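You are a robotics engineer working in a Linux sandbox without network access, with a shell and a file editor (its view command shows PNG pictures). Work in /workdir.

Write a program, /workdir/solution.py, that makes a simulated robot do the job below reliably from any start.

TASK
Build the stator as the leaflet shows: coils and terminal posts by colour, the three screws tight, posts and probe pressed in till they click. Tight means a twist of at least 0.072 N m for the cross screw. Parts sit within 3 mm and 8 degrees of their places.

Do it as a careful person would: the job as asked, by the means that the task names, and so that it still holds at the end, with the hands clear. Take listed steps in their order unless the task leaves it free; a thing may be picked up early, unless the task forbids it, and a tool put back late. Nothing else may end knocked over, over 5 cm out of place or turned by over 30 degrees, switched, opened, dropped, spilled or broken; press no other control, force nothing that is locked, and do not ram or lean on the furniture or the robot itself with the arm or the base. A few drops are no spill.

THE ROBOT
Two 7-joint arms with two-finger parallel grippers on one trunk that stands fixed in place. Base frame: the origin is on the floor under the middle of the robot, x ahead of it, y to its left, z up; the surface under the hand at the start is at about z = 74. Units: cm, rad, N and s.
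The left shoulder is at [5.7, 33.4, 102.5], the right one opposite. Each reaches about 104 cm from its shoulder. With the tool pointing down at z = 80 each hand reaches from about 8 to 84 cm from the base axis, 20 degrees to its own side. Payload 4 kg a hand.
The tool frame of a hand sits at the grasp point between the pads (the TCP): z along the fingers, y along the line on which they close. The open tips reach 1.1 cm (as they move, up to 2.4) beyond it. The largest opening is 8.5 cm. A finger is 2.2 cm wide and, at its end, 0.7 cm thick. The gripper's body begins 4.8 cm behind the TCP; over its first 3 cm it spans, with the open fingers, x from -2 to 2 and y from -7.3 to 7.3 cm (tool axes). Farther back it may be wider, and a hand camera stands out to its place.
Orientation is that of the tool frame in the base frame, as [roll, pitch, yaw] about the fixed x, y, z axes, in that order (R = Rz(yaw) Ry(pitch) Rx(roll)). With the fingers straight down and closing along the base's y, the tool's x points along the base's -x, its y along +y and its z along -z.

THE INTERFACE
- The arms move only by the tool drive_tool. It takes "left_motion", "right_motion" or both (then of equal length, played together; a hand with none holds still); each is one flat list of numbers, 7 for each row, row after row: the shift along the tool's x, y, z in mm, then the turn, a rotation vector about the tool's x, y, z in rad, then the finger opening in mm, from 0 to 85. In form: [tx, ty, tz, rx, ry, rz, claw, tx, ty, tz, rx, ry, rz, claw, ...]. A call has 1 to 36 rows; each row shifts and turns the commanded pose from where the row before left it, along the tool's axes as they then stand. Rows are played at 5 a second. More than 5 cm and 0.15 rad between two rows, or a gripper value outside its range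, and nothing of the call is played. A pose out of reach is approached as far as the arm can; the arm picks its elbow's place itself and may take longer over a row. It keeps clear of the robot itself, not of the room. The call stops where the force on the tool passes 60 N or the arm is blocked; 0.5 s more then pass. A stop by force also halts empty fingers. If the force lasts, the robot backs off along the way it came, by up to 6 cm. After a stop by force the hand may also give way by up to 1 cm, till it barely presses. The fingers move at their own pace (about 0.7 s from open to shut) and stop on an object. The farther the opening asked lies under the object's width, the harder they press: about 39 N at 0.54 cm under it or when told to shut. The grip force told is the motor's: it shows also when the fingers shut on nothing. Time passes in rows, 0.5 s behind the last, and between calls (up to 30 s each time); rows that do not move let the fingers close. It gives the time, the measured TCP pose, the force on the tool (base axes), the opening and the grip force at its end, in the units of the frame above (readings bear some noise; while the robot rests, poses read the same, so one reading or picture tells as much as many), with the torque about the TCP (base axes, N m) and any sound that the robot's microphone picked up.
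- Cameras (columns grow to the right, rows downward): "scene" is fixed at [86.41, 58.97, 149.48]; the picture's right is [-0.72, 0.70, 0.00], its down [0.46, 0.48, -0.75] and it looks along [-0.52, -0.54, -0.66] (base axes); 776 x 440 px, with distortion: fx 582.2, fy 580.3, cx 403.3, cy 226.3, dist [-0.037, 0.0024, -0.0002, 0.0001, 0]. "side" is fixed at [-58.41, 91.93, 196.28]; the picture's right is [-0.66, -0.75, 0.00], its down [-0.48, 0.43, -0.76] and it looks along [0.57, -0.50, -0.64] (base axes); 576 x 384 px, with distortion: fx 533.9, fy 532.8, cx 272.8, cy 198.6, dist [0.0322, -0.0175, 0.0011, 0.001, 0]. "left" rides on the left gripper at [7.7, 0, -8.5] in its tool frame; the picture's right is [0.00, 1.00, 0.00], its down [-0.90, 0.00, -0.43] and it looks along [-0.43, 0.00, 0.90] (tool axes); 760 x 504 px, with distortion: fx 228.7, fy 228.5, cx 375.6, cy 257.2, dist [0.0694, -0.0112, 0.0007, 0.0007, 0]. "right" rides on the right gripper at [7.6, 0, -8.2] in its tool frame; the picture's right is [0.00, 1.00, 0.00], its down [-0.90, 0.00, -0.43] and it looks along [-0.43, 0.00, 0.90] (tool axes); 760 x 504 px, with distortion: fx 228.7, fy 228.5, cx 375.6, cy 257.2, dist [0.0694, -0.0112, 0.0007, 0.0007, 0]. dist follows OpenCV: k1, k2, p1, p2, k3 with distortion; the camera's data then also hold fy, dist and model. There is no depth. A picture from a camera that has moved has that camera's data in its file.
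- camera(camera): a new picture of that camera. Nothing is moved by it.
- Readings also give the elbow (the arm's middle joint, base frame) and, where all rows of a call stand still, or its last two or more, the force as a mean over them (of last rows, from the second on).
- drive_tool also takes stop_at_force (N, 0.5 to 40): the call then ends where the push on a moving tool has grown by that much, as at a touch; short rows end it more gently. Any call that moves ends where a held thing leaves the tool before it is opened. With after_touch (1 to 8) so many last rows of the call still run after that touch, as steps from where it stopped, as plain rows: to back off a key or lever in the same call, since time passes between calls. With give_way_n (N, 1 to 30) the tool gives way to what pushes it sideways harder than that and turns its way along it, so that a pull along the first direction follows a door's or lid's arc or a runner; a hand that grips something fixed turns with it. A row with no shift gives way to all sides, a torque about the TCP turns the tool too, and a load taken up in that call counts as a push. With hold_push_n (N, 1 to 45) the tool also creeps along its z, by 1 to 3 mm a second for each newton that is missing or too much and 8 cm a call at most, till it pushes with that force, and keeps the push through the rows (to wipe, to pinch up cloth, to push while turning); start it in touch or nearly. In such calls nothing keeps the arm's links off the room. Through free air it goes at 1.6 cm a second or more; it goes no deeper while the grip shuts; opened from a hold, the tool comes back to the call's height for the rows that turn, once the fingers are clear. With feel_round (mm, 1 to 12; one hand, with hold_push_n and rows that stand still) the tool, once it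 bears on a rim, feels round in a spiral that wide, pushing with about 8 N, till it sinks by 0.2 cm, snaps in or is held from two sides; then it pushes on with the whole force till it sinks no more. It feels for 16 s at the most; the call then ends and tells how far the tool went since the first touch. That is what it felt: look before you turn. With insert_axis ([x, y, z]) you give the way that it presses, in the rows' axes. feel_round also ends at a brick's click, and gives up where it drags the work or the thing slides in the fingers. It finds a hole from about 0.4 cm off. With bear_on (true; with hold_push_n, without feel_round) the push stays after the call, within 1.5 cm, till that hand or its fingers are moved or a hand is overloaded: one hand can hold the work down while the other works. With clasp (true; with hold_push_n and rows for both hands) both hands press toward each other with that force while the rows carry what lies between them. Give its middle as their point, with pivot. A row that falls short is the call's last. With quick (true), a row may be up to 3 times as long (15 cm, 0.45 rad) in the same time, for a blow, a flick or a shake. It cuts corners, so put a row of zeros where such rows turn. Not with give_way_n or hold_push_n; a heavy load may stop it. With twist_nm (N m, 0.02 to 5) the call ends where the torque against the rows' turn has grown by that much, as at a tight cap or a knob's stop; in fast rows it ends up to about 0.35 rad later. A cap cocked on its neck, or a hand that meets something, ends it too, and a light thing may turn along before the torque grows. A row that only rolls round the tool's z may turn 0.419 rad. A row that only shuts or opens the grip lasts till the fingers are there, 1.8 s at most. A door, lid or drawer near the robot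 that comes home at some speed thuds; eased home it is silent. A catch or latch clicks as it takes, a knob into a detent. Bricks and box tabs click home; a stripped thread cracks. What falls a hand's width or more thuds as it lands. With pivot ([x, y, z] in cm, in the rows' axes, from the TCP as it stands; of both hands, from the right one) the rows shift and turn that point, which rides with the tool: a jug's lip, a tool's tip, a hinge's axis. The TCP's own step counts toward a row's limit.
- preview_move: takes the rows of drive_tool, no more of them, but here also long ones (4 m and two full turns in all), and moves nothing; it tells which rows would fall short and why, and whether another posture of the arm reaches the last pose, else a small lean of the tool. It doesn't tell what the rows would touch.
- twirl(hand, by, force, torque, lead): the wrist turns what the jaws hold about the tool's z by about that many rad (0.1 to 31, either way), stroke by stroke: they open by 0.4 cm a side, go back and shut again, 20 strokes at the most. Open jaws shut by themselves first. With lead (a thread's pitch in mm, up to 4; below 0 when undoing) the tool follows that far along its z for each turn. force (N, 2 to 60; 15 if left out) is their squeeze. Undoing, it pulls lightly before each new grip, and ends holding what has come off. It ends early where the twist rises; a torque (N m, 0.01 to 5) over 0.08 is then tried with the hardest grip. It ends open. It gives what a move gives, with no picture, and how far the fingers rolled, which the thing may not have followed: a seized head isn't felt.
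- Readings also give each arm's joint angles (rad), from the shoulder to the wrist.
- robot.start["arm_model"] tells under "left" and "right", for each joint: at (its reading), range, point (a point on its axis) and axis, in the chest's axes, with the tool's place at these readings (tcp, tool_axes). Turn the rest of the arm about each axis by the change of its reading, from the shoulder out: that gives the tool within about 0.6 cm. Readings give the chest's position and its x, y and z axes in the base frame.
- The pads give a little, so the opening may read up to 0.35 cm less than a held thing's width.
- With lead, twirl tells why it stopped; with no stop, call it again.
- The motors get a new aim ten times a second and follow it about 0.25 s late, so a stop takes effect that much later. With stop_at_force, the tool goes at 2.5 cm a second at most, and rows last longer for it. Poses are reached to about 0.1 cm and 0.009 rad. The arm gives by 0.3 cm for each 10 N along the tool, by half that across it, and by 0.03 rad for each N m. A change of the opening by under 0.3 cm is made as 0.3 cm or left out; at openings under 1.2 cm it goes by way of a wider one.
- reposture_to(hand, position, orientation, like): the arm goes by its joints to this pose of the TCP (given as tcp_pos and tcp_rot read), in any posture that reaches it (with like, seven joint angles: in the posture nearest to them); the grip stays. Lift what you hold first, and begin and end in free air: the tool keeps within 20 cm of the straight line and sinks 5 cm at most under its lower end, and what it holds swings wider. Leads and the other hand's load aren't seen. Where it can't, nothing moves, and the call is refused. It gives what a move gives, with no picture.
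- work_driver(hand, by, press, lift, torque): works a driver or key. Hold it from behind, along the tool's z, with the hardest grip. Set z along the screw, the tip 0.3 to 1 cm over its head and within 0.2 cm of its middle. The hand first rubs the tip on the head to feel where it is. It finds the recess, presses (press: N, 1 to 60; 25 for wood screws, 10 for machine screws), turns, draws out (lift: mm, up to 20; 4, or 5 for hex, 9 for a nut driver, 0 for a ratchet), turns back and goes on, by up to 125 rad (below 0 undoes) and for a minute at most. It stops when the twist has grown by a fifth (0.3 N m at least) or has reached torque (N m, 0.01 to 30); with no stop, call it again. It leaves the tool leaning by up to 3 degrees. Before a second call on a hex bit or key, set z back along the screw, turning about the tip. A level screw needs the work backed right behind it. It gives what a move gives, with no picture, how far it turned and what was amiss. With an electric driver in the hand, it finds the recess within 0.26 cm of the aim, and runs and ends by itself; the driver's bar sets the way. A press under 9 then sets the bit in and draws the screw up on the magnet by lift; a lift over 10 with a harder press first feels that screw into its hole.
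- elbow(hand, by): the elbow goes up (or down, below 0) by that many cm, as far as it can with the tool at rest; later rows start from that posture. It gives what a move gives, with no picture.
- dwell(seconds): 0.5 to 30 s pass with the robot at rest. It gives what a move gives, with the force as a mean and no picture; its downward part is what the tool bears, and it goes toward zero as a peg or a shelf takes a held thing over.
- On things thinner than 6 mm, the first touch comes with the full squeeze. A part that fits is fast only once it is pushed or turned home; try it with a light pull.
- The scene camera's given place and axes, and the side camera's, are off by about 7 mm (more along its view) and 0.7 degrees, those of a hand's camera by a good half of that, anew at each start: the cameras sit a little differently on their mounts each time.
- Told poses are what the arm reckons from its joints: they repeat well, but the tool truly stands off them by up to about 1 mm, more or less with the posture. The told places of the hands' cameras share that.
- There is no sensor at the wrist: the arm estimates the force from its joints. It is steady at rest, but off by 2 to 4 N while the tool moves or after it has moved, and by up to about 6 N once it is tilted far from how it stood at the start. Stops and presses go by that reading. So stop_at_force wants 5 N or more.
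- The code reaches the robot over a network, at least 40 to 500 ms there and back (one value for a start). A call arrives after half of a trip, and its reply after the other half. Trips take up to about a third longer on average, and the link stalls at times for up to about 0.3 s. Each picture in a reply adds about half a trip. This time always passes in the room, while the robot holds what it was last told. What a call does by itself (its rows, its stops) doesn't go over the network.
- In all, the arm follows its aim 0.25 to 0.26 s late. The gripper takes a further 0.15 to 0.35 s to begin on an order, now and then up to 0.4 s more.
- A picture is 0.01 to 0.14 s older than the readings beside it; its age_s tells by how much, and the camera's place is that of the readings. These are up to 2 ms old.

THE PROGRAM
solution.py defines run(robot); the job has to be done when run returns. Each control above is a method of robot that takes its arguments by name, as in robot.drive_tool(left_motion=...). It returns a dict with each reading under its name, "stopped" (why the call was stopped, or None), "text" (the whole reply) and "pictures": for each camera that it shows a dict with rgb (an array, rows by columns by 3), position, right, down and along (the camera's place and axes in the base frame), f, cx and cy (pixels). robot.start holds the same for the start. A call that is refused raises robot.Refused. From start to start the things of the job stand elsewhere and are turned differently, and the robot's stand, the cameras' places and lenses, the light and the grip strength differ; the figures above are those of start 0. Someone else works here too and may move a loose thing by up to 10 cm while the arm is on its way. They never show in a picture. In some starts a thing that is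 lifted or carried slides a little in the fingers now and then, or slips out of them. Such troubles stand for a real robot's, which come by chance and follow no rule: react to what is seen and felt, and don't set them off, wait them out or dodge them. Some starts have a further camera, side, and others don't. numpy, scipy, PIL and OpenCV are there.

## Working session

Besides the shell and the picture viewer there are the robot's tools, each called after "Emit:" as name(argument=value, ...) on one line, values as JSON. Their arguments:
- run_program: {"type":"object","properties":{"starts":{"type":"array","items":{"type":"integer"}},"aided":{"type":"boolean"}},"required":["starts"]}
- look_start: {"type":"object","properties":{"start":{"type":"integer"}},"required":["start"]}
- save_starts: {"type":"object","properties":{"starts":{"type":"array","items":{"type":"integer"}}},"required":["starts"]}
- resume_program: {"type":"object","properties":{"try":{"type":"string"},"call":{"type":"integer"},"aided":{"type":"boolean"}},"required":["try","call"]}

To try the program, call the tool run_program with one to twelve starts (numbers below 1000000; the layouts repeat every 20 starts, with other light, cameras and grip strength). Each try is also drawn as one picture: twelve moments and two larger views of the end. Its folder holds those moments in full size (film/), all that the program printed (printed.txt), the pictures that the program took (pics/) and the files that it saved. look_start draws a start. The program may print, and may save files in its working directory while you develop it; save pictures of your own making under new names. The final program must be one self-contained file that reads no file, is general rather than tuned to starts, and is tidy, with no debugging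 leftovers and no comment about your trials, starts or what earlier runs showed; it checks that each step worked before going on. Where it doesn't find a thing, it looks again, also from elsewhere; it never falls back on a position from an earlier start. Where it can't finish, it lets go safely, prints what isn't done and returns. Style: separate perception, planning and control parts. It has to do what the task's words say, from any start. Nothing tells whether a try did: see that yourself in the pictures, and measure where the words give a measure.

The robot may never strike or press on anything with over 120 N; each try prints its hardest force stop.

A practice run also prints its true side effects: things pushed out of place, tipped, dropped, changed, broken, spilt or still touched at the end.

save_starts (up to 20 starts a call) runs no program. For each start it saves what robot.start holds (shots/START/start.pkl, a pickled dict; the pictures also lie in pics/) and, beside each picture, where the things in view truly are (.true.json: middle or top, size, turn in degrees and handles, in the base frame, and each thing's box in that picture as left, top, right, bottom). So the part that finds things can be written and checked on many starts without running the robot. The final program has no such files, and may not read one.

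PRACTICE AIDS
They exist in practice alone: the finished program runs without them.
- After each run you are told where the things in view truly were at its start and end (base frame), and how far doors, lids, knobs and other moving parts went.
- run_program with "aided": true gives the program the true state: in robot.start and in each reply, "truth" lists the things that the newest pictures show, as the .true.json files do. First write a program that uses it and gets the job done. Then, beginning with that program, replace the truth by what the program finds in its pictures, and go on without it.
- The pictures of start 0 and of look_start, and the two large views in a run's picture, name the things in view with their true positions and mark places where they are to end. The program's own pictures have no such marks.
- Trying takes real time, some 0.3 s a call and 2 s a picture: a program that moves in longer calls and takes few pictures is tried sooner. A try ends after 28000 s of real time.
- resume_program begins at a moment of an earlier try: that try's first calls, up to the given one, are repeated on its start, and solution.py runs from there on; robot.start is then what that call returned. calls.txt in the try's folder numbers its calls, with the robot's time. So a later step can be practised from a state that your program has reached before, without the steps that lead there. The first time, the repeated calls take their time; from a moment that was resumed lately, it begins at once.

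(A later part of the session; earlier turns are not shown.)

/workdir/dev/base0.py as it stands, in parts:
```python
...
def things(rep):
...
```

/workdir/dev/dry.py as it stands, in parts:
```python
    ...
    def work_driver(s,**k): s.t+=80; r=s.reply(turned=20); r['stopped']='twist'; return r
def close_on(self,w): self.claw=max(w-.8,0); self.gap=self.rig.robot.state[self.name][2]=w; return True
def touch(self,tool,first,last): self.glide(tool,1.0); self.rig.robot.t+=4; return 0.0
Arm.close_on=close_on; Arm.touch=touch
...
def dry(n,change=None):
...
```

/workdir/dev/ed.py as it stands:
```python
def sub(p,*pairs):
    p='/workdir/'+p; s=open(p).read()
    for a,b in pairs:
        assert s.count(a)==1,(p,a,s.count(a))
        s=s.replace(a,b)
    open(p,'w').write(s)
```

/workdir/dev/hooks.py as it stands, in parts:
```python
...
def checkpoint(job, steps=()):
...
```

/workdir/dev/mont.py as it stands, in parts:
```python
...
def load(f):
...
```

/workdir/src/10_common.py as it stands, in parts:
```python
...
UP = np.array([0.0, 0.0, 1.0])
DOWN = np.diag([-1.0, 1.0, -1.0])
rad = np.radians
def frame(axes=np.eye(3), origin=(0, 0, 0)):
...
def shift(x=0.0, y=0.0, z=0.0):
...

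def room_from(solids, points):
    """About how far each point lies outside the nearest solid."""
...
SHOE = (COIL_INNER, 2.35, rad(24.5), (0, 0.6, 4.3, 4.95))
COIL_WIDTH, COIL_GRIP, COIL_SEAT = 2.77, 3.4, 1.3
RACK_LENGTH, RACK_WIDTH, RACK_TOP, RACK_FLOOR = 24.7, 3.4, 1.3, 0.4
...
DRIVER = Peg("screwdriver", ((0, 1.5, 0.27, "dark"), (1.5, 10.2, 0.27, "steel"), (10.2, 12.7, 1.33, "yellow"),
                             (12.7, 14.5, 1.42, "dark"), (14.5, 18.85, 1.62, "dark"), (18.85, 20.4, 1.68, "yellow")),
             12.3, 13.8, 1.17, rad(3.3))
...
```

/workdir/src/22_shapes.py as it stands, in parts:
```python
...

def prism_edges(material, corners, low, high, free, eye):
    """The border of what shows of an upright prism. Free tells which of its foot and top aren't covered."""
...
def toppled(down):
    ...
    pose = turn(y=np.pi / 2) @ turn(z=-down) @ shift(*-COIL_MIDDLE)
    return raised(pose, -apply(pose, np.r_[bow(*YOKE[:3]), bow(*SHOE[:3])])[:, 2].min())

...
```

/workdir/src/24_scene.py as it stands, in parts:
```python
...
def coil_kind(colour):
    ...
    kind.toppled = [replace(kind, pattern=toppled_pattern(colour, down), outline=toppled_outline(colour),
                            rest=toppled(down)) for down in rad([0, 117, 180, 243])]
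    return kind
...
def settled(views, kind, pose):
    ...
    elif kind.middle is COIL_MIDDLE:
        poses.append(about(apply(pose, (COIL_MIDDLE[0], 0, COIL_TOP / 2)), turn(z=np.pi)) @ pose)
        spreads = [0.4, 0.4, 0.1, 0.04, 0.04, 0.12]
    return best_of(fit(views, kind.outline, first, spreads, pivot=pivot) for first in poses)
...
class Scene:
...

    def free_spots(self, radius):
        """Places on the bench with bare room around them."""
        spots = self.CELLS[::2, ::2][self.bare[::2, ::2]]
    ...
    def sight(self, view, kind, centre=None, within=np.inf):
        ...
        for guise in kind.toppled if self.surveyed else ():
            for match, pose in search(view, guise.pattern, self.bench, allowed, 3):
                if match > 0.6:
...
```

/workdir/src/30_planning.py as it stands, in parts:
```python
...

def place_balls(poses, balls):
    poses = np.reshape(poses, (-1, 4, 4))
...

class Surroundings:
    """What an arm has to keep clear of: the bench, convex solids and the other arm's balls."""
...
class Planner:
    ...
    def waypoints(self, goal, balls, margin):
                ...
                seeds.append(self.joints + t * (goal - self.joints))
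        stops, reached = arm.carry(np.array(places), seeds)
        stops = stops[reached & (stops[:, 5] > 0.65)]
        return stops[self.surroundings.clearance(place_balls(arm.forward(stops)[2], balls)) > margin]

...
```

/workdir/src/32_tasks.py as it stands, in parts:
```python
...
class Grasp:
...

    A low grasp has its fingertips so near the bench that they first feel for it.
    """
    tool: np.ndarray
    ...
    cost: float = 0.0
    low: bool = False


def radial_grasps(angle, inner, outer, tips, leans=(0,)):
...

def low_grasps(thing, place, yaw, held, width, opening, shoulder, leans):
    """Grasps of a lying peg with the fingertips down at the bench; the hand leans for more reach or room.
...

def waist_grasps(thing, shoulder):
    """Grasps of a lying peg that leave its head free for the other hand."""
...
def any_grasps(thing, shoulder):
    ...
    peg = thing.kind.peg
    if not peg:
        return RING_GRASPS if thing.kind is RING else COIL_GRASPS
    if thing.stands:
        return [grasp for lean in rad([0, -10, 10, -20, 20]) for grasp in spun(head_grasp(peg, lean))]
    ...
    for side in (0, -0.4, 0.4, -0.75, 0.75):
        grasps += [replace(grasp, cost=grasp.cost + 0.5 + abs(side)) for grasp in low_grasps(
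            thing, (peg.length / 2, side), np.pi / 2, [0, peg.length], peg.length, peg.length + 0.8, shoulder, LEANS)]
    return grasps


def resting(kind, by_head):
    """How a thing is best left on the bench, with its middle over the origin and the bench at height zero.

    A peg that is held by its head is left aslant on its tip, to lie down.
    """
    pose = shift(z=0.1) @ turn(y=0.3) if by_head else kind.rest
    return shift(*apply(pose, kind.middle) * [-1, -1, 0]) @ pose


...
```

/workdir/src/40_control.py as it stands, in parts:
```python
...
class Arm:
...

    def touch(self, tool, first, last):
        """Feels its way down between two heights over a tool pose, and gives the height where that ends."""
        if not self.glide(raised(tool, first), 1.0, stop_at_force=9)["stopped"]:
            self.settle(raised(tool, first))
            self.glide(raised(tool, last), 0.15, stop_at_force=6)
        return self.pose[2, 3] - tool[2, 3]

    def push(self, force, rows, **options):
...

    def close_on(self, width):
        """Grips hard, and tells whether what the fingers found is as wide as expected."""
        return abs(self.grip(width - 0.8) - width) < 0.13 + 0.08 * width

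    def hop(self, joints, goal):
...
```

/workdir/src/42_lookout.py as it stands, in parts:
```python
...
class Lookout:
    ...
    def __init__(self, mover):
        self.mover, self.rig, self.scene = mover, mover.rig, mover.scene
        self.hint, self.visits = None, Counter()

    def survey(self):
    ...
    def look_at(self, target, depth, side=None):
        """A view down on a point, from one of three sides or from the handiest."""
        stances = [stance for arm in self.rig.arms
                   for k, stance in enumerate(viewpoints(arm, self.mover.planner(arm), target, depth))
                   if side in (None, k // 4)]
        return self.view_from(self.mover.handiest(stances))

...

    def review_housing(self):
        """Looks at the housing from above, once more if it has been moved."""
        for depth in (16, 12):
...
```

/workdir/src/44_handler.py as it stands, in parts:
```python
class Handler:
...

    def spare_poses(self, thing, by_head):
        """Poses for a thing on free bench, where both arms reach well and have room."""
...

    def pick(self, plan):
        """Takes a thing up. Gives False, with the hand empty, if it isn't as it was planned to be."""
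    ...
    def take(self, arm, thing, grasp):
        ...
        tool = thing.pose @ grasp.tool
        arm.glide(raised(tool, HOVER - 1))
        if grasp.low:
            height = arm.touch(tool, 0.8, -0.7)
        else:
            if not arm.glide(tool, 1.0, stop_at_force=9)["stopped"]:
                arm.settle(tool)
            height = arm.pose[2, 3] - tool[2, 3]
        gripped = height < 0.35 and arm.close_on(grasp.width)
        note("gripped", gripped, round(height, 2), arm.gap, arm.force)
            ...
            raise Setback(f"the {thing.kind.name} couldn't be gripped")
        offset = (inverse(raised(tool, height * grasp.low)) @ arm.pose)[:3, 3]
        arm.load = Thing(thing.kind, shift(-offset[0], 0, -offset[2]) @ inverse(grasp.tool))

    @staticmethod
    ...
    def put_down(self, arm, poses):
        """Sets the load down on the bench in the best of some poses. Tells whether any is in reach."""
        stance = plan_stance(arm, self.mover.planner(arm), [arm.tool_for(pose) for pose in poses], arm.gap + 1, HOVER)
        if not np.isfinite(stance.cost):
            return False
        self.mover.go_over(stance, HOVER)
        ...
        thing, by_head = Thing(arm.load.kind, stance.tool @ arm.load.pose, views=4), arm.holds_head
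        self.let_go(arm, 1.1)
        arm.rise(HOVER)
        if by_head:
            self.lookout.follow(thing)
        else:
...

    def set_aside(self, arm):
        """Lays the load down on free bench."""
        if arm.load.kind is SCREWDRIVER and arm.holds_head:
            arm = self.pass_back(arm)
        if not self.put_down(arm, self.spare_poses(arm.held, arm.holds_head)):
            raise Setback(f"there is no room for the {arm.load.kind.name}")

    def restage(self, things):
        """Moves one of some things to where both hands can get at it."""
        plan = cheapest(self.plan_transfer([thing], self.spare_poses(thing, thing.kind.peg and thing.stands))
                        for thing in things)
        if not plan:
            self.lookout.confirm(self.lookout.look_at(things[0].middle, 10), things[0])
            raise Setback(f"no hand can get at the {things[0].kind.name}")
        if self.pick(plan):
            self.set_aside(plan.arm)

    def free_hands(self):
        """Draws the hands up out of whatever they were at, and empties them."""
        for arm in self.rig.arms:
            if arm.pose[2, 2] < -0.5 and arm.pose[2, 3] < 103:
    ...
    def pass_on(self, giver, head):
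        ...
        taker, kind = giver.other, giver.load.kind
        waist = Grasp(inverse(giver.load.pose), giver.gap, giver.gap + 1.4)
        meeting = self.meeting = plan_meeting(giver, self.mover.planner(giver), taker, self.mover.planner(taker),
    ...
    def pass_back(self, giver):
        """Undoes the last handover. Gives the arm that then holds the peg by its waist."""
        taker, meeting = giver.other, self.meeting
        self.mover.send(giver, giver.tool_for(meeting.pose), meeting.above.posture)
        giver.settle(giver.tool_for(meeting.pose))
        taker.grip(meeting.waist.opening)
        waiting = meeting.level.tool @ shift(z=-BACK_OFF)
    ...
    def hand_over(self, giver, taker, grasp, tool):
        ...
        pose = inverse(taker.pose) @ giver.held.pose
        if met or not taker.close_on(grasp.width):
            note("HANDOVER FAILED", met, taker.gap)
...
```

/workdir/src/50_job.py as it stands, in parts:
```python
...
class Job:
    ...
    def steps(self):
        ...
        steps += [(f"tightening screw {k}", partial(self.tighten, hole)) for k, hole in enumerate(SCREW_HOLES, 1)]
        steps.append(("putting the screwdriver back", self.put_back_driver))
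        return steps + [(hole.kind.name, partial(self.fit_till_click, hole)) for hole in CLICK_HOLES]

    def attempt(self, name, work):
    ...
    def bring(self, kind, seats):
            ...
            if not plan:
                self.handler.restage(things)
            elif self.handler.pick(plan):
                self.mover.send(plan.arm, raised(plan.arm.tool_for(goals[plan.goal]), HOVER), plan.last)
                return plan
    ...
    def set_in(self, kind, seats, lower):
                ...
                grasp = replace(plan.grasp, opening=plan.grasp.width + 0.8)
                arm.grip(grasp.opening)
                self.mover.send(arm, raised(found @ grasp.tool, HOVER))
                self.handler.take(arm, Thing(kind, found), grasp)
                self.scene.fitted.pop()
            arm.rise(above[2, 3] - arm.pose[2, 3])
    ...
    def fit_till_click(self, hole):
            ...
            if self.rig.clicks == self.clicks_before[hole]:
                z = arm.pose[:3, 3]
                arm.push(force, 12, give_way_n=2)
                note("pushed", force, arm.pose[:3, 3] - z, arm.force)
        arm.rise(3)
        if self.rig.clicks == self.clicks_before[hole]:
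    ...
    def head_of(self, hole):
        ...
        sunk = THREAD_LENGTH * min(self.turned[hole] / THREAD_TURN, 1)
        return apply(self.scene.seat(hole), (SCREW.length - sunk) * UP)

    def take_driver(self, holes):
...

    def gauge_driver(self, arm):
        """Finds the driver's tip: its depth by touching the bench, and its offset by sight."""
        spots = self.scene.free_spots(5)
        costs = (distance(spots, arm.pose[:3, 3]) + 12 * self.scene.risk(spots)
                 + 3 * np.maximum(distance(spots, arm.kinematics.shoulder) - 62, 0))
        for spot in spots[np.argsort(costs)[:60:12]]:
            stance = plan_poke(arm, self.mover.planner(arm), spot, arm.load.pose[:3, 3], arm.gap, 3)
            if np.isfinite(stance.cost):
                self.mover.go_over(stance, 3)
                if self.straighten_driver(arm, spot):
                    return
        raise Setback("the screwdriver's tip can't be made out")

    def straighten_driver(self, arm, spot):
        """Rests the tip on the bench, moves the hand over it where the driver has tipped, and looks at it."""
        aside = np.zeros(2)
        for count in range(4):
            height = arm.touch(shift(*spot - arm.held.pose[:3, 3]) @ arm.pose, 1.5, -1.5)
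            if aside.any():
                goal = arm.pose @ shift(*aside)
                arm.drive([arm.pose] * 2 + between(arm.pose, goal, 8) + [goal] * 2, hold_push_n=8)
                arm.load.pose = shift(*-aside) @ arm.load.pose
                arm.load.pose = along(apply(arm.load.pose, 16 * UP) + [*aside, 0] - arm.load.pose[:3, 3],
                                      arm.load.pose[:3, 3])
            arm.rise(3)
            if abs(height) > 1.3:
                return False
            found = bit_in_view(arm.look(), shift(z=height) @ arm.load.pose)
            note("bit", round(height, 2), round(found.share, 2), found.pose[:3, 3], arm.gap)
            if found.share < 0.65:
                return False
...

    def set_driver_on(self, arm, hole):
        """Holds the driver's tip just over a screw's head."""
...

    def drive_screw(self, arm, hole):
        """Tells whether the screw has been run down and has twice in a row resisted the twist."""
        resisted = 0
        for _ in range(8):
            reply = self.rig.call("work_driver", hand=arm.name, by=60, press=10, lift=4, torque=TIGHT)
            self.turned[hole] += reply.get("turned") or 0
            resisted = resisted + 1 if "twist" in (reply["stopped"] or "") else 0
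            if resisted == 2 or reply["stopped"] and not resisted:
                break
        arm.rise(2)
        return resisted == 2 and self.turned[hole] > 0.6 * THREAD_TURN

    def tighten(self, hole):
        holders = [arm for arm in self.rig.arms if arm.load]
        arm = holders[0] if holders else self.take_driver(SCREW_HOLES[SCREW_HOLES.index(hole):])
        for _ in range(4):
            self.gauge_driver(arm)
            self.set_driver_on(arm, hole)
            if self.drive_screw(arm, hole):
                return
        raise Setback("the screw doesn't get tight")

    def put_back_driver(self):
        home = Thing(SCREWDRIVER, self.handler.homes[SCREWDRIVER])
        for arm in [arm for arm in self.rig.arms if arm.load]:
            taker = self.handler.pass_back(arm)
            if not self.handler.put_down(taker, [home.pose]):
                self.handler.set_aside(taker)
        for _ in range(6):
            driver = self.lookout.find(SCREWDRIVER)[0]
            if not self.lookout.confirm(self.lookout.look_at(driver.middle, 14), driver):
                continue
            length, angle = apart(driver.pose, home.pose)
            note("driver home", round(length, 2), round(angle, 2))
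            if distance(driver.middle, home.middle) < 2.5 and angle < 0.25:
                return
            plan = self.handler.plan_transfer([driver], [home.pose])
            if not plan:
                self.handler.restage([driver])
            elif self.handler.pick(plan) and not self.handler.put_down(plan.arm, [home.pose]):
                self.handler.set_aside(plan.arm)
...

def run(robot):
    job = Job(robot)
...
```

```bash
cd /workdir/dev && cat > /tmp/e1.py <<'E'
from ed import sub
sub('src/24_scene.py',
('rad([0, 117, 180, 243])','rad([0, 119, 180, 241])'),
('''        poses.append(about(apply(pose, (COIL_MIDDLE[0], 0, COIL_TOP / 2)), turn(z=np.pi)) @ pose)
''','''        poses = [about(apply(pose, (COIL_MIDDLE[0], 0, COIL_TOP / 2)), turn(z=yaw)) @ pose @ shift(z=slide)
                 for yaw in (0, np.pi) for slide in (-0.5, 0, 0.5)]
'''),
('search(view, guise.pattern, self.bench, allowed, 3)','search(view, guise.pattern, self.bench, allowed, 2)'),
('''    def free_spots(self, radius):
''','''    def has_room(self, kind, poses):
        """Whether a thing would lie well on the bench and clear of all others, in each pose."""
        balls = place_balls(poses, kind.balls)
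        return ((room_from(self.solids(), balls[..., :3]) > balls[..., 3] + 2)
                & (self.on_bench(balls[..., :3], 4) > 0.7)).all(1)

    def free_spots(self, radius):
'''))
s=open('/workdir/src/30_planning.py').read()
a=s.index('def place_balls'); b=s.index('class Surroundings')
pb=s[a:b]; open('/workdir/src/30_planning.py','w').write(s[:a]+s[b:])
sub('src/10_common.py',('def room_from(',pb+'def room_from('),
('(12.7, 14.5, 1.42, "dark")','(12.7, 14.5, 1.36, "dark")'),
('''COIL_WIDTH, COIL_GRIP''','''COIL_WIDTH, COIL_GRIP'''))
s=open('/workdir/src/32_tasks.py').read()
a=s.index('def low_grasps'); b=s.index('def waist_grasps')
s=s[:a]+'''def low_grasps(thing, ground, held, width, opening, toward, leans):
    """Grasps with the fingertips down at the bench; the hand leans toward a point, for more reach or room.

    Ground is a frame on the bench between the pads, which must reach past the held points of the thing.
    """
    centre, held = ground[:3, 3], apply(thing.pose, held)
    corners = [(x * PAD_HALF_WIDTH, y * (opening / 2 + PAD_THICKNESS), fingertip(opening))
               for x in (-1, 1) for y in (-1, 1)]
    grasps = []
    for flip, (lean, aside) in itertools.product((0, np.pi), leans):
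        tool = ground @ turn(z=flip) @ frame(DOWN) @ shift(z=-fingertip(width))
        tool = leaned(tool, np.r_[centre[:2], held[:, 2].max()], apply(about(centre, turn(z=aside)), toward), lean)
        tool = raised(tool, centre[2] + 0.08 - apply(tool, corners)[:, 2].min())
        depth = fingertip(width) - apply(inverse(tool), held)[:, 2].max()
        if depth > 0.15:
            grasps.append(Grasp(inverse(thing.pose) @ tool, width, opening, 4 * lean + ramp(depth, 0.4, 0), True))
    return grasps


def below(thing, station):
    """A frame on the bench below a height on a lying peg, with x towards its head."""
    return thing.pose @ inverse(thing.kind.rest) @ shift(x=station - thing.kind.peg.length / 2)


def cross_grasps(thing, station, play, shoulder, leans):
    """Grasps across a lying peg, with the pads' middle at a height on it."""
    peg = thing.kind.peg
    low, high, radius, _ = max((section for section in peg.sections
                                if section[0] < station + 0.8 and section[1] > station - 0.8), key=lambda s: s[2])
    if peg.width(station - PAD_HALF_WIDTH - 0.1, station + PAD_HALF_WIDTH + 0.1) > 2 * radius + 0.2:
        return []
    held = np.clip(station + 0.7 * (peg is SCREW), low, high)
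    return low_grasps(thing, below(thing, station), [held * UP], 2 * radius, 2 * radius + play, shoulder, leans)


def toppled_grasps(thing, shoulder):
    """Grasps across a coil that has fallen over. A hand that leans toward the pin can stand it up again."""
    held = [(COIL_MIDDLE[0], 0, 2.8)]
    middle, corners = apply(thing.pose, held[0]), apply(thing.pose, COIL_CORNERS + 2.8 * UP)
    foot = apply(thing.pose, np.r_[COIL_CORNERS, COIL_CORNERS + COIL_TOP * UP])[:, 2].min()
    ground = upright(*middle[:2], foot, np.arctan2(thing.pose[1, 2], thing.pose[0, 2]))
    sides = apply(inverse(ground), corners)[:, 1]
    ground = ground @ shift(y=(sides.min() + sides.max()) / 2)
    ways = ((apply(ground, (50, 0, 0)), rad([(15, 0), (25, 0), (35, 0), (45, 0)])), (shoulder, LEANS))
    return [replace(grasp, cost=0.3 * grasp.cost, slack=0.4) for toward, leans in ways
            for grasp in low_grasps(thing, ground, held, 3.45, 5.5, toward, leans)]


'''+s[b:]
open('/workdir/src/32_tasks.py','w').write(s)
sub('src/32_tasks.py',
('''first feel for it.
''','''first feel for it. Slack is doubt about the width.
'''),
('''    low: bool = False
''','''    low: bool = False
    slack: float = 0.0
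'''),
('''    if not peg:
        return RING_GRASPS if thing.kind is RING else COIL_GRASPS
''','''    if thing.kind is RING:
        return RING_GRASPS
    if not peg:
        return COIL_GRASPS if thing.stands else toppled_grasps(thing, shoulder)
'''),
('''        grasps += [replace(grasp, cost=grasp.cost + 0.5 + abs(side)) for grasp in low_grasps(
            thing, (peg.length / 2, side), np.pi / 2, [0, peg.length], peg.length, peg.length + 0.8, shoulder, LEANS)]
''','''        ground = below(thing, peg.length / 2) @ upright(0, side, 0, np.pi / 2)
        grasps += [replace(grasp, cost=grasp.cost + 0.5 + abs(side)) for grasp in low_grasps(
            thing, ground, [0 * UP, peg.length * UP], peg.length, peg.length + 0.8, shoulder, LEANS)]
'''),
('''def resting(kind, by_head):
    """How a thing is best left on the bench, with its middle over the origin and the bench at height zero.
''','''def restings(kind, by_head):
    """How a thing may be left on the bench, best first, with its middle over the origin and the bench at zero.
'''),
('''    pose = shift(z=0.1) @ turn(y=0.3) if by_head else kind.rest
    return shift(*apply(pose, kind.middle) * [-1, -1, 0]) @ pose
''','''    poses = [shift(z=0.1) @ turn(y=0.3)] if by_head else [guise.rest for guise in (kind, *kind.toppled)]
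    return [shift(*apply(pose, kind.middle) * [-1, -1, 0]) @ pose for pose in poses]
'''))
sub('src/22_shapes.py',
('''def prism_edges(''','''COIL_CORNERS = np.r_[bow(*YOKE[:3]), bow(*SHOE[:3])]


def prism_edges('''),
('-apply(pose, np.r_[bow(*YOKE[:3]), bow(*SHOE[:3])])[:, 2].min()','-apply(pose, COIL_CORNERS)[:, 2].min()'))
sub('src/40_control.py',
('''    def touch(self, tool, first, last):
        """Feels its way down between two heights over a tool pose, and gives the height where that ends."""
        if not self.glide(raised(tool, first), 1.0, stop_at_force=9)["stopped"]:
            self.settle(raised(tool, first))
            self.glide(raised(tool, last), 0.15, stop_at_force=6)
        return self.pose[2, 3] - tool[2, 3]
''','''    def touch(self, tool, first, last, up=UP):
        """Feels its way down between two heights over a tool pose, and gives the height where that ends."""
        if not self.glide(shift(*first * up) @ tool, 1.0, stop_at_force=9)["stopped"]:
            self.settle(shift(*first * up) @ tool)
            self.glide(shift(*last * up) @ tool, 0.15, stop_at_force=6)
        return (self.pose - tool)[:3, 3] @ up
'''),
('''    def close_on(self, width):
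        """Grips hard, and tells whether what the fingers found is as wide as expected."""
        return abs(self.grip(width - 0.8) - width) < 0.13 + 0.08 * width
''','''    def close_on(self, grasp):
        """Grips hard, and tells whether what the fingers found is as wide as expected."""
        doubt = 0.12 + 0.11 * grasp.width + grasp.slack
        return abs(self.grip(grasp.width - doubt - 0.65) - grasp.width) < doubt
'''))
s=open('/workdir/src/44_handler.py').read()
a=s.index('    def spare_poses'); b=s.index('    def pick(')
s=s[:a]+'''    def spare_poses(self, thing, rest):
        """Poses for a thing on free bench, where both arms reach well and have room."""
        spots = self.scene.free_spots(4)
        reach = np.max([distance(spots, arm.kinematics.shoulder) for arm in self.rig.arms], 0)
        costs = (3 * ramp(np.abs(reach - 52), 6, 30) + ramp(room_from(self.scene.solids(), spots + 4 * UP), 14, 3)
                 + 0.5 * self.scene.risk(spots) + 0.01 * distance(spots, thing.middle))
        poses = np.array([upright(*spot, yaw) @ rest for spot in spots[np.argsort(costs)[::3]]
                          for yaw in np.arange(6) * np.pi / 3])
        return poses[self.scene.has_room(thing.kind, poses)][:30]

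'''+s[b:]
a=s.index('    def set_aside'); b=s.index('    def free_hands')
s=s[:a]+'''    def set_aside(self, arm):
        """Lays the load down on free bench."""
        if arm.load.kind is SCREWDRIVER and arm.holds_head:
            arm = self.pass_back(arm)
        for rest in restings(arm.load.kind, arm.holds_head):
            if self.put_down(arm, self.spare_poses(arm.held, rest)):
                return
        raise Setback(f"there is no room for the {arm.load.kind.name}")

    def restage(self, things):
        """Moves one of some things to where both hands can get at it, standing a coil up if that can be done."""
        plans = (self.plan_transfer([thing], self.spare_poses(thing, rest)) for thing in things
                 for rest in restings(thing.kind, thing.kind.peg and thing.stands))
        plan = next(filter(None, plans), None)
        if not plan:
            self.lookout.inspect(things[0])
        elif self.pick(plan):
            self.set_aside(plan.arm)

'''+s[b:]
open('/workdir/src/44_handler.py','w').write(s)
sub('src/44_handler.py',
('''        arm.glide(raised(tool, HOVER - 1))
        if grasp.low:
            height = arm.touch(tool, 0.8, -0.7)
        else:
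''','''        arm.glide(raised(tool, HOVER - 1))
        if grasp.low:
            arm.glide(tool @ shift(z=-4.5), 1.5)
            height = arm.touch(tool, 0.8, -0.7, -tool[:3, 2])
        else:
'''),
('arm.close_on(grasp.width)','arm.close_on(grasp)'),
('taker.close_on(grasp.width)','taker.close_on(grasp)'),
('''            arm.grip(grasp.opening)
            arm.rise(HOVER - height)
''','''            arm.grip(grasp.opening)
            arm.glide(tool @ shift(z=-4.5), 1.5)
            arm.glide(raised(tool, HOVER))
'''),
('''        offset = (inverse(raised(tool, height * grasp.low)) @ arm.pose)[:3, 3]
        arm.load = Thing(thing.kind, shift(-offset[0], 0, -offset[2]) @ inverse(grasp.tool))
''','''        offset = (inverse(tool) @ arm.pose)[:3, 3] * [1, 0, not grasp.low]
        arm.load = Thing(thing.kind, shift(*-offset) @ inverse(grasp.tool))
'''),
('''        stance = plan_stance(arm, self.mover.planner(arm), [arm.tool_for(pose) for pose in poses], arm.gap + 1, HOVER)
        if not np.isfinite(stance.cost):
''','''        tools = [arm.tool_for(pose) for pose in poses]
        stance = tools and plan_stance(arm, self.mover.planner(arm), tools, arm.gap + 1, HOVER)
        if not stance or not np.isfinite(stance.cost):
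'''),
('''        self.let_go(arm, 1.1)
        arm.rise(HOVER)
''','''        self.let_go(arm, 1.1)
        arm.glide(arm.pose @ shift(z=-3), 1.5)
        arm.glide(raised(stance.tool, HOVER))
'''),
('''        """Undoes the last handover. Gives the arm that then holds the peg by its waist."""
        taker, meeting = giver.other, self.meeting
        self.mover.send(giver, giver.tool_for(meeting.pose), meeting.above.posture)
        giver.settle(giver.tool_for(meeting.pose))
''','''        """Undoes the last handover, though the peg may have slid since. Gives the arm that then holds it."""
        taker, meeting = giver.other, self.meeting
        tool = giver.tool_for(meeting.pose)
        tool = raised(tool, max(meeting.above.tool[2, 3] - tool[2, 3], 0))
        self.mover.send(giver, tool, meeting.above.posture)
        giver.settle(tool)
'''),
('waist = Grasp(inverse(giver.load.pose), giver.gap, giver.gap + 1.4)','waist = Grasp(inverse(giver.load.pose), giver.gap, giver.gap + 1.4, slack=0.1)'))
sub('src/42_lookout.py',
('''    def review_housing(self):
''','''    def inspect(self, thing):
        """Takes a close look at a thing, from another side each time. Tells whether it is there."""
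        self.inspections += 1
        return self.confirm(self.look_at(thing.middle, 12, self.inspections % 3), thing)

    def review_housing(self):
'''),
('''        self.hint, self.visits = None, Counter()
''','''        self.hint, self.visits, self.inspections = None, Counter(), 0
'''),
('''        """A view down on a point, from one of three sides or from the handiest."""
        stances = [stance for arm in self.rig.arms
                   for k, stance in enumerate(viewpoints(arm, self.mover.planner(arm), target, depth))
                   if side in (None, k // 4)]
''','''        """A view down on a point, if possible from one of three sides, else from the handiest."""
        stances = [replace(stance, cost=stance.cost + 10 * (side not in (None, k // 4))) for arm in self.rig.arms
                   for k, stance in enumerate(viewpoints(arm, self.mover.planner(arm), target, depth))]
'''))
s=open('/workdir/src/50_job.py').read()
a=s.index('    def gauge_driver'); b=s.index('    def set_driver_on')
s=s[:a]+'''    def gauge_driver(self, arm):
        """Finds the driver's tip over free bench, and sets the driver straight where it has tipped in the grip."""
        spots = self.scene.free_spots(5)
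        costs = (distance(spots, arm.pose[:3, 3]) + 12 * self.scene.risk(spots)
                 + 3 * np.maximum(distance(spots, arm.kinematics.shoulder) - 62, 0))
        for spot in spots[np.argsort(costs)[:60:12]]:
            stance = plan_poke(arm, self.mover.planner(arm), spot, arm.load.pose[:3, 3], arm.gap, 3)
            if np.isfinite(stance.cost):
                self.mover.go_over(stance, 3)
                if self.find_tip(arm, spot) and (abs(arm.load.pose[0, 3]) < 0.8 or self.find_tip(arm, spot, True)):
                    return
        raise Setback("the screwdriver's tip can't be made out")

    @staticmethod
    def find_tip(arm, spot, straighten=False):
        """Finds the tip's depth by touch and its offset by sight. While it rests, the hand can move over it."""
        height = arm.touch(shift(*spot - arm.held.pose[:3, 3]) @ arm.pose, 1.5, -1.5)
        arm.load.pose = shift(z=height) @ arm.load.pose
        if straighten:
            goal = arm.pose @ shift(x=arm.load.pose[0, 3])
            arm.drive([arm.pose] * 2 + between(arm.pose, goal, 8) + [goal] * 2, hold_push_n=8)
            arm.load.pose = shift(z=arm.load.pose[2, 3]) @ frame(DOWN)
        arm.rise(3)
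        found = bit_in_view(arm.look(), arm.load.pose)
        note("bit", round(height, 2), round(found.share, 2), found.pose[:3, 3], arm.gap)
        if found.share > 0.65:
            arm.load.pose = found.pose
        return found.share > 0.65 and abs(height) < 1.3

'''+s[b:]
a=s.index('    def drive_screw'); b=s.index('def run(')
s=s[:a]+'''    def drive_screw(self, arm, hole):
        """Tells whether the screw has twice in a row resisted the twist."""
        resisted = 0
        for _ in range(8):
            reply = self.rig.call("work_driver", hand=arm.name, by=60, press=10, lift=4, torque=TIGHT)
            self.turned[hole] += reply.get("turned") or 0
            resisted = resisted + 1 if "twist" in (reply["stopped"] or "") else 0
            if resisted == 2 or reply["stopped"] and not resisted:
                break
        arm.rise(2)
        return resisted == 2

    def driver_hand(self):
        """The arm that holds the driver ready for work, or None."""
        return next((arm for arm in self.rig.arms if arm.load and arm.load.kind is SCREWDRIVER and arm.holds_head),
                    None)

    def tighten(self, hole):
        """A screw that resists before it has been run down is tried a second time, with the driver set on anew."""
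        if not self.driver_hand():
            self.handler.free_hands()
            self.take_driver(SCREW_HOLES[SCREW_HOLES.index(hole):])
        arm, proofs = self.driver_hand(), 0
        for _ in range(8):
            self.gauge_driver(arm)
            self.set_driver_on(arm, hole)
            if self.drive_screw(arm, hole):
                proofs += 1
                if proofs == 2 or self.turned[hole] > 0.6 * THREAD_TURN:
                    return
        raise Setback("the screw doesn't get tight")

    def lay_driver_down(self):
        if self.driver_hand():
            self.handler.put_down(self.handler.pass_back(self.driver_hand()), [self.handler.homes[SCREWDRIVER]])
        self.handler.free_hands()

    def put_back_driver(self):
        home = Thing(SCREWDRIVER, self.handler.homes[SCREWDRIVER])
        for _ in range(6):
            driver = self.lookout.find(SCREWDRIVER)[0]
            if not self.lookout.inspect(driver):
                continue
            angle = angle_between(driver.pose[:3, 2], home.pose[:3, 2])
            note("driver home", round(distance(driver.middle, home.middle), 2), round(angle, 2))
            if distance(driver.middle, home.middle) < 3.5 and angle < 0.35:
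                return
            plan = self.handler.plan_transfer([driver], [home.pose])
            if not plan:
                self.handler.restage([driver])
            elif self.handler.pick(plan) and not self.handler.put_down(plan.arm, [home.pose]):
                self.handler.set_aside(plan.arm)
        raise Setback("the screwdriver isn't back in its place")


'''+s[b:]
open('/workdir/src/50_job.py','w').write(s)
sub('src/50_job.py',
('''        steps.append(("putting the screwdriver back", self.put_back_driver))
        return steps + [(hole.kind.name, partial(self.fit_till_click, hole)) for hole in CLICK_HOLES]
''','''        steps.append(("laying the screwdriver down", self.lay_driver_down))
        steps += [(hole.kind.name, partial(self.fit_till_click, hole)) for hole in CLICK_HOLES]
        return steps + [("putting the screwdriver back", self.put_back_driver)]
'''),
('''                self.handler.restage(things)
            elif self.handler.pick(plan):
                self.mover.send''','''                self.handler.restage(things)
            elif self.handler.pick(plan):
                self.mover.send'''),
('''                z = arm.pose[:3, 3]
                arm.push(force, 12, give_way_n=2)
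                note("pushed", force, arm.pose[:3, 3] - z, arm.force)
''','''                arm.push(force, 12, give_way_n=2)
                note("pushed", force, arm.pose[:3, 3], arm.force)
'''))
sub('dev/dry.py',
('def close_on(self,w): self.claw','def close_on(self,g): w=g.width; self.claw'),
('def touch(self,tool,first,last):','def touch(self,tool,first,last,up=None):'))
E
PYTHONPATH=. python /tmp/e1.py && cat >> dry.py <<'E'
E
cat > t43.py <<'E'
from dry import *
def topple(seed):
    def change(sc):
        rng=np.random.default_rng(seed)
        for t in [t for k in COILS.values() for t in sc.loose(k)]:
            sc.things.remove(t); spots=sc.free_spots(3); spots=spots[(spots[:,0]<78)&(np.abs(spots[:,1])<52)]
            t.pose=upright(*spots[rng.integers(len(spots))],rng.uniform(0,6.3))@t.kind.toppled[rng.integers(4)].rest; sc.things.append(t)
            print('  ',t.kind.name,t.middle[:2].round(),round(np.degrees(np.arctan2(t.pose[1,2],t.pose[0,2]))),end=';')
        print()
    return change
for n in map(int,sys.argv[1:]): dry(n,topple(n))
E
(OMP_NUM_THREADS=1 python t43.py 1 3 14 > /tmp/o1 2>&1 &  OMP_NUM_THREADS=1 python t43.py 4 8 9 >/tmp/o2 2>&1; wait; cat /tmp/o1 /tmp/o2)
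```

```text
   red coil [ 52. -13.] -17;   red coil [36. 11.] -18;   yellow coil [44. 33.] 153;   yellow coil [46.  5.] 148;   blue coil [62. 41.] 10;   blue coil [70. 51.] -166;
1 sim 1498 cpu 54 ok redCR (down) redCR redCR (down) redCR lowCL (down) lowCL lowCR (down) lowCL lueCL (down) lueCL lueCL (down) lueCL (down) lueCL ringL crewR crewR crewR DRVR <0> <0> <0> (down) luePR redPR lowPR (down) lowPR robeR
   red coil [66. 51.] 85;   red coil [38. 45.] -150;   yellow coil [32. 23.] 156;   yellow coil [58. 13.] 58;   blue coil [60. 31.] 41;   blue coil [50. 19.] -173;
3 sim 1627 cpu 56 ok redCL (down) redCR (down) redCR redCR (down) redCR lowCR (down) lowCR lowCL (down) lowCR lueCL (down) lueCR (down) lueCR lueCR (down) lueCR ringR crewR crewR crewR DRVR <0> <0> <0> (down) luePR (down) luePR redPR lowPR (down) lowPR robeR
   red coil [ 28. -15.] 130;   red coil [24. 35.] -50;   yellow coil [40. 47.] -162;   yellow coil [24. 21.] -101;   blue coil [62. 51.] -153;   blue coil [ 70. -35.] 23;
14 sim 1612 cpu 57 ok redCL (down) redCL redCL (down) redCL lowCL (down) lowCL (down) lowCL lowCL (down) lowCL lueCL (down) lueCL lueCR (down) lueCR (down) lueCR ringR crewL crewL crewR DRVL (down) DRVL <0> <0> <0> (down) luePR (down) luePR redPR lowPR robeR DRVR (down)
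   red coil [60. 35.] -175;   red coil [ 74. -29.] 29;   yellow coil [ 46. -51.] 136;   yellow coil [54.  7.] 63;   blue coil [ 56. -29.] -164;   blue coil [36. 51.] 172;
red coils: the left arm finds no way
4 sim 1537 cpu 56 ok redCL ('SETBACK', 'red coils', Setback('the left arm finds no way')) (down) redCL redCR (down) redCR (down) redCL lowCL (down) lowCL lowCL (down) lowCR lueCL (down) lueCL lueCL (down) lueCL ringL crewR crewR crewL DRVL <0> <0> <0> (down) luePR redPR lowPR robeR
   red coil [ 62. -51.] -4;   red coil [32. -1.] -75;   yellow coil [56. 15.] 141;   yellow coil [50. 43.] 135;   blue coil [26. 11.] 173;   blue coil [74. 45.] 93;
8 sim 1536 cpu 52 ok redCR (down) redCR redCR (down) redCR (down) redCR lowCR (down) lowCR lowCL (down) lowCL lueCR (down) lueCR lueCL (down) lueCL ringL crewR crewL crewR DRVL <0> <0> <0> (down) luePR redPR lowPR robeR
   red coil [ 46. -27.] 104;   red coil [28. 43.] -79;   yellow coil [56. 49.] -30;   yellow coil [72. 45.] -29;   blue coil [ 26. -35.] 158;   blue coil [ 60. -45.] 24;
9 sim 1598 cpu 54 ok redCR (down) redCR redCR (down) redCR lowCL (down) lowCR lowCL (down) lowCL (down) lowCR lueCL (down) lueCR lueCR (down) lueCR ringR crewR crewR crewR (down) crewR DRVL <0> <0> <0> (down) luePR (down) luePR redPR lowPR robeR
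```

```bash
cd /workdir/dev && cat > /tmp/e1.py <<'E'
from ed import sub
sub('src/30_planning.py',
('''        stops, reached = arm.carry(np.array(places), seeds)
        stops = stops[reached & (stops[:, 5] > 0.65)]
''','''        seeds = np.array(seeds)
        seeds[:, 5] = np.maximum(seeds[:, 5], 0.7)
        stops, reached = arm.carry(np.array(places), seeds)
        stops = stops[reached]
'''))
sub('src/50_job.py',
('''        return apply(self.scene.seat(hole), (SCREW.length - sunk) * UP)
''','''        return apply(self.scene.housing.pose, hole.tip + (PILLAR_TOP + SCREW.length - sunk) * UP)
'''))
E
PYTHONPATH=. python /tmp/e1.py && cat build.py && cat > exp/e15.py <<'E'


def run(robot):
    job = Job(robot); sc, h, lk, mv = job.scene, job.handler, job.lookout, job.mover
    rng = np.random.default_rng(int(abs(robot.start["left_tcp_pos"][0] * 100)))
    steps = job.steps()
    job.attempt(*steps.pop(0))
    for colour in rng.permutation(list(COILS))[:2]:
        try:
            thing = sc.loose(COILS[colour])[0]
            plan = mv.handiest([p for arm in job.rig.arms for p in plan_picks(arm, mv.planner(arm, thing), thing, COIL_GRASPS)])
            if not plan or not (h.pick(plan) or h.pick(plan)): continue
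            arm = plan.arm
            spots = sc.free_spots(6); spots = spots[distance(spots, arm.kinematics.shoulder) < 65]
            spot = spots[np.argsort(sc.risk(spots) + rng.random(len(spots)) * .5)[0]]
            st = plan_stance(arm, mv.planner(arm), [arm.tool_for(upright(*spot, y) @ restings(thing.kind, False)[0]) for y in np.arange(6)], 4, 9)
            mv.go_over(st, rng.uniform(5, 8))
            arm.load = None
            d = polar(rng.uniform(.5, 1.5), rng.uniform(0, 6.3))
            arm.drive([shift(*d * k) @ arm.pose for k in (1, 2, 3, 4)], 5.0)
            note("TEST DROP", colour)
            lk.follow(Thing(thing.kind, shift(*spot)))
        except Setback as e:
            note("SETBACK", e)
    while steps and job.attempt(*steps[0]):
        steps.pop(0)
        checkpoint(job, steps)
    job.finish()
    print("Not done: " + ", ".join(name for name, _ in steps) if steps else "The stator is built.")
E
OMP_NUM_THREADS=1 python t43.py 4 | tail -1; cd .. && python dev/build.py dev dev/exp/e15.py && python -c "import solution"
```

```text
"""build.py dev [extra.py ...] [cp=runs/X/cp_N.pkl] | final: writes solution.py"""
import sys,glob,base64,zlib
mode=sys.argv[1]
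files=sorted(glob.glob('/workdir/src/*.py'))
if mode=='dev': files+=['/workdir/dev/hooks.py']+[a for a in sys.argv[2:] if a.endswith('.py')]
text=''.join(open(f).read() for f in files)
for a in sys.argv[2:]:
    if a.startswith('cp='): text+='_STATE = %r\n'%base64.b64encode(zlib.compress(open(a[3:],'rb').read()))
compile(text,'solution.py','exec')
open('/workdir/solution.py','w').write(text)
print(len(text.splitlines()),'lines')
4 sim 1536 cpu 59 ok redCL (down) redCL redCR (down) redCR (down) redCL lowCL (down) lowCL lowCL (down) lowCR lueCL (down) lueCL lueCL (down) lueCL ringL crewR crewR crewL DRVL <0> <0> <0> (down) luePR redPR lowPR robeR
2809 lines
```

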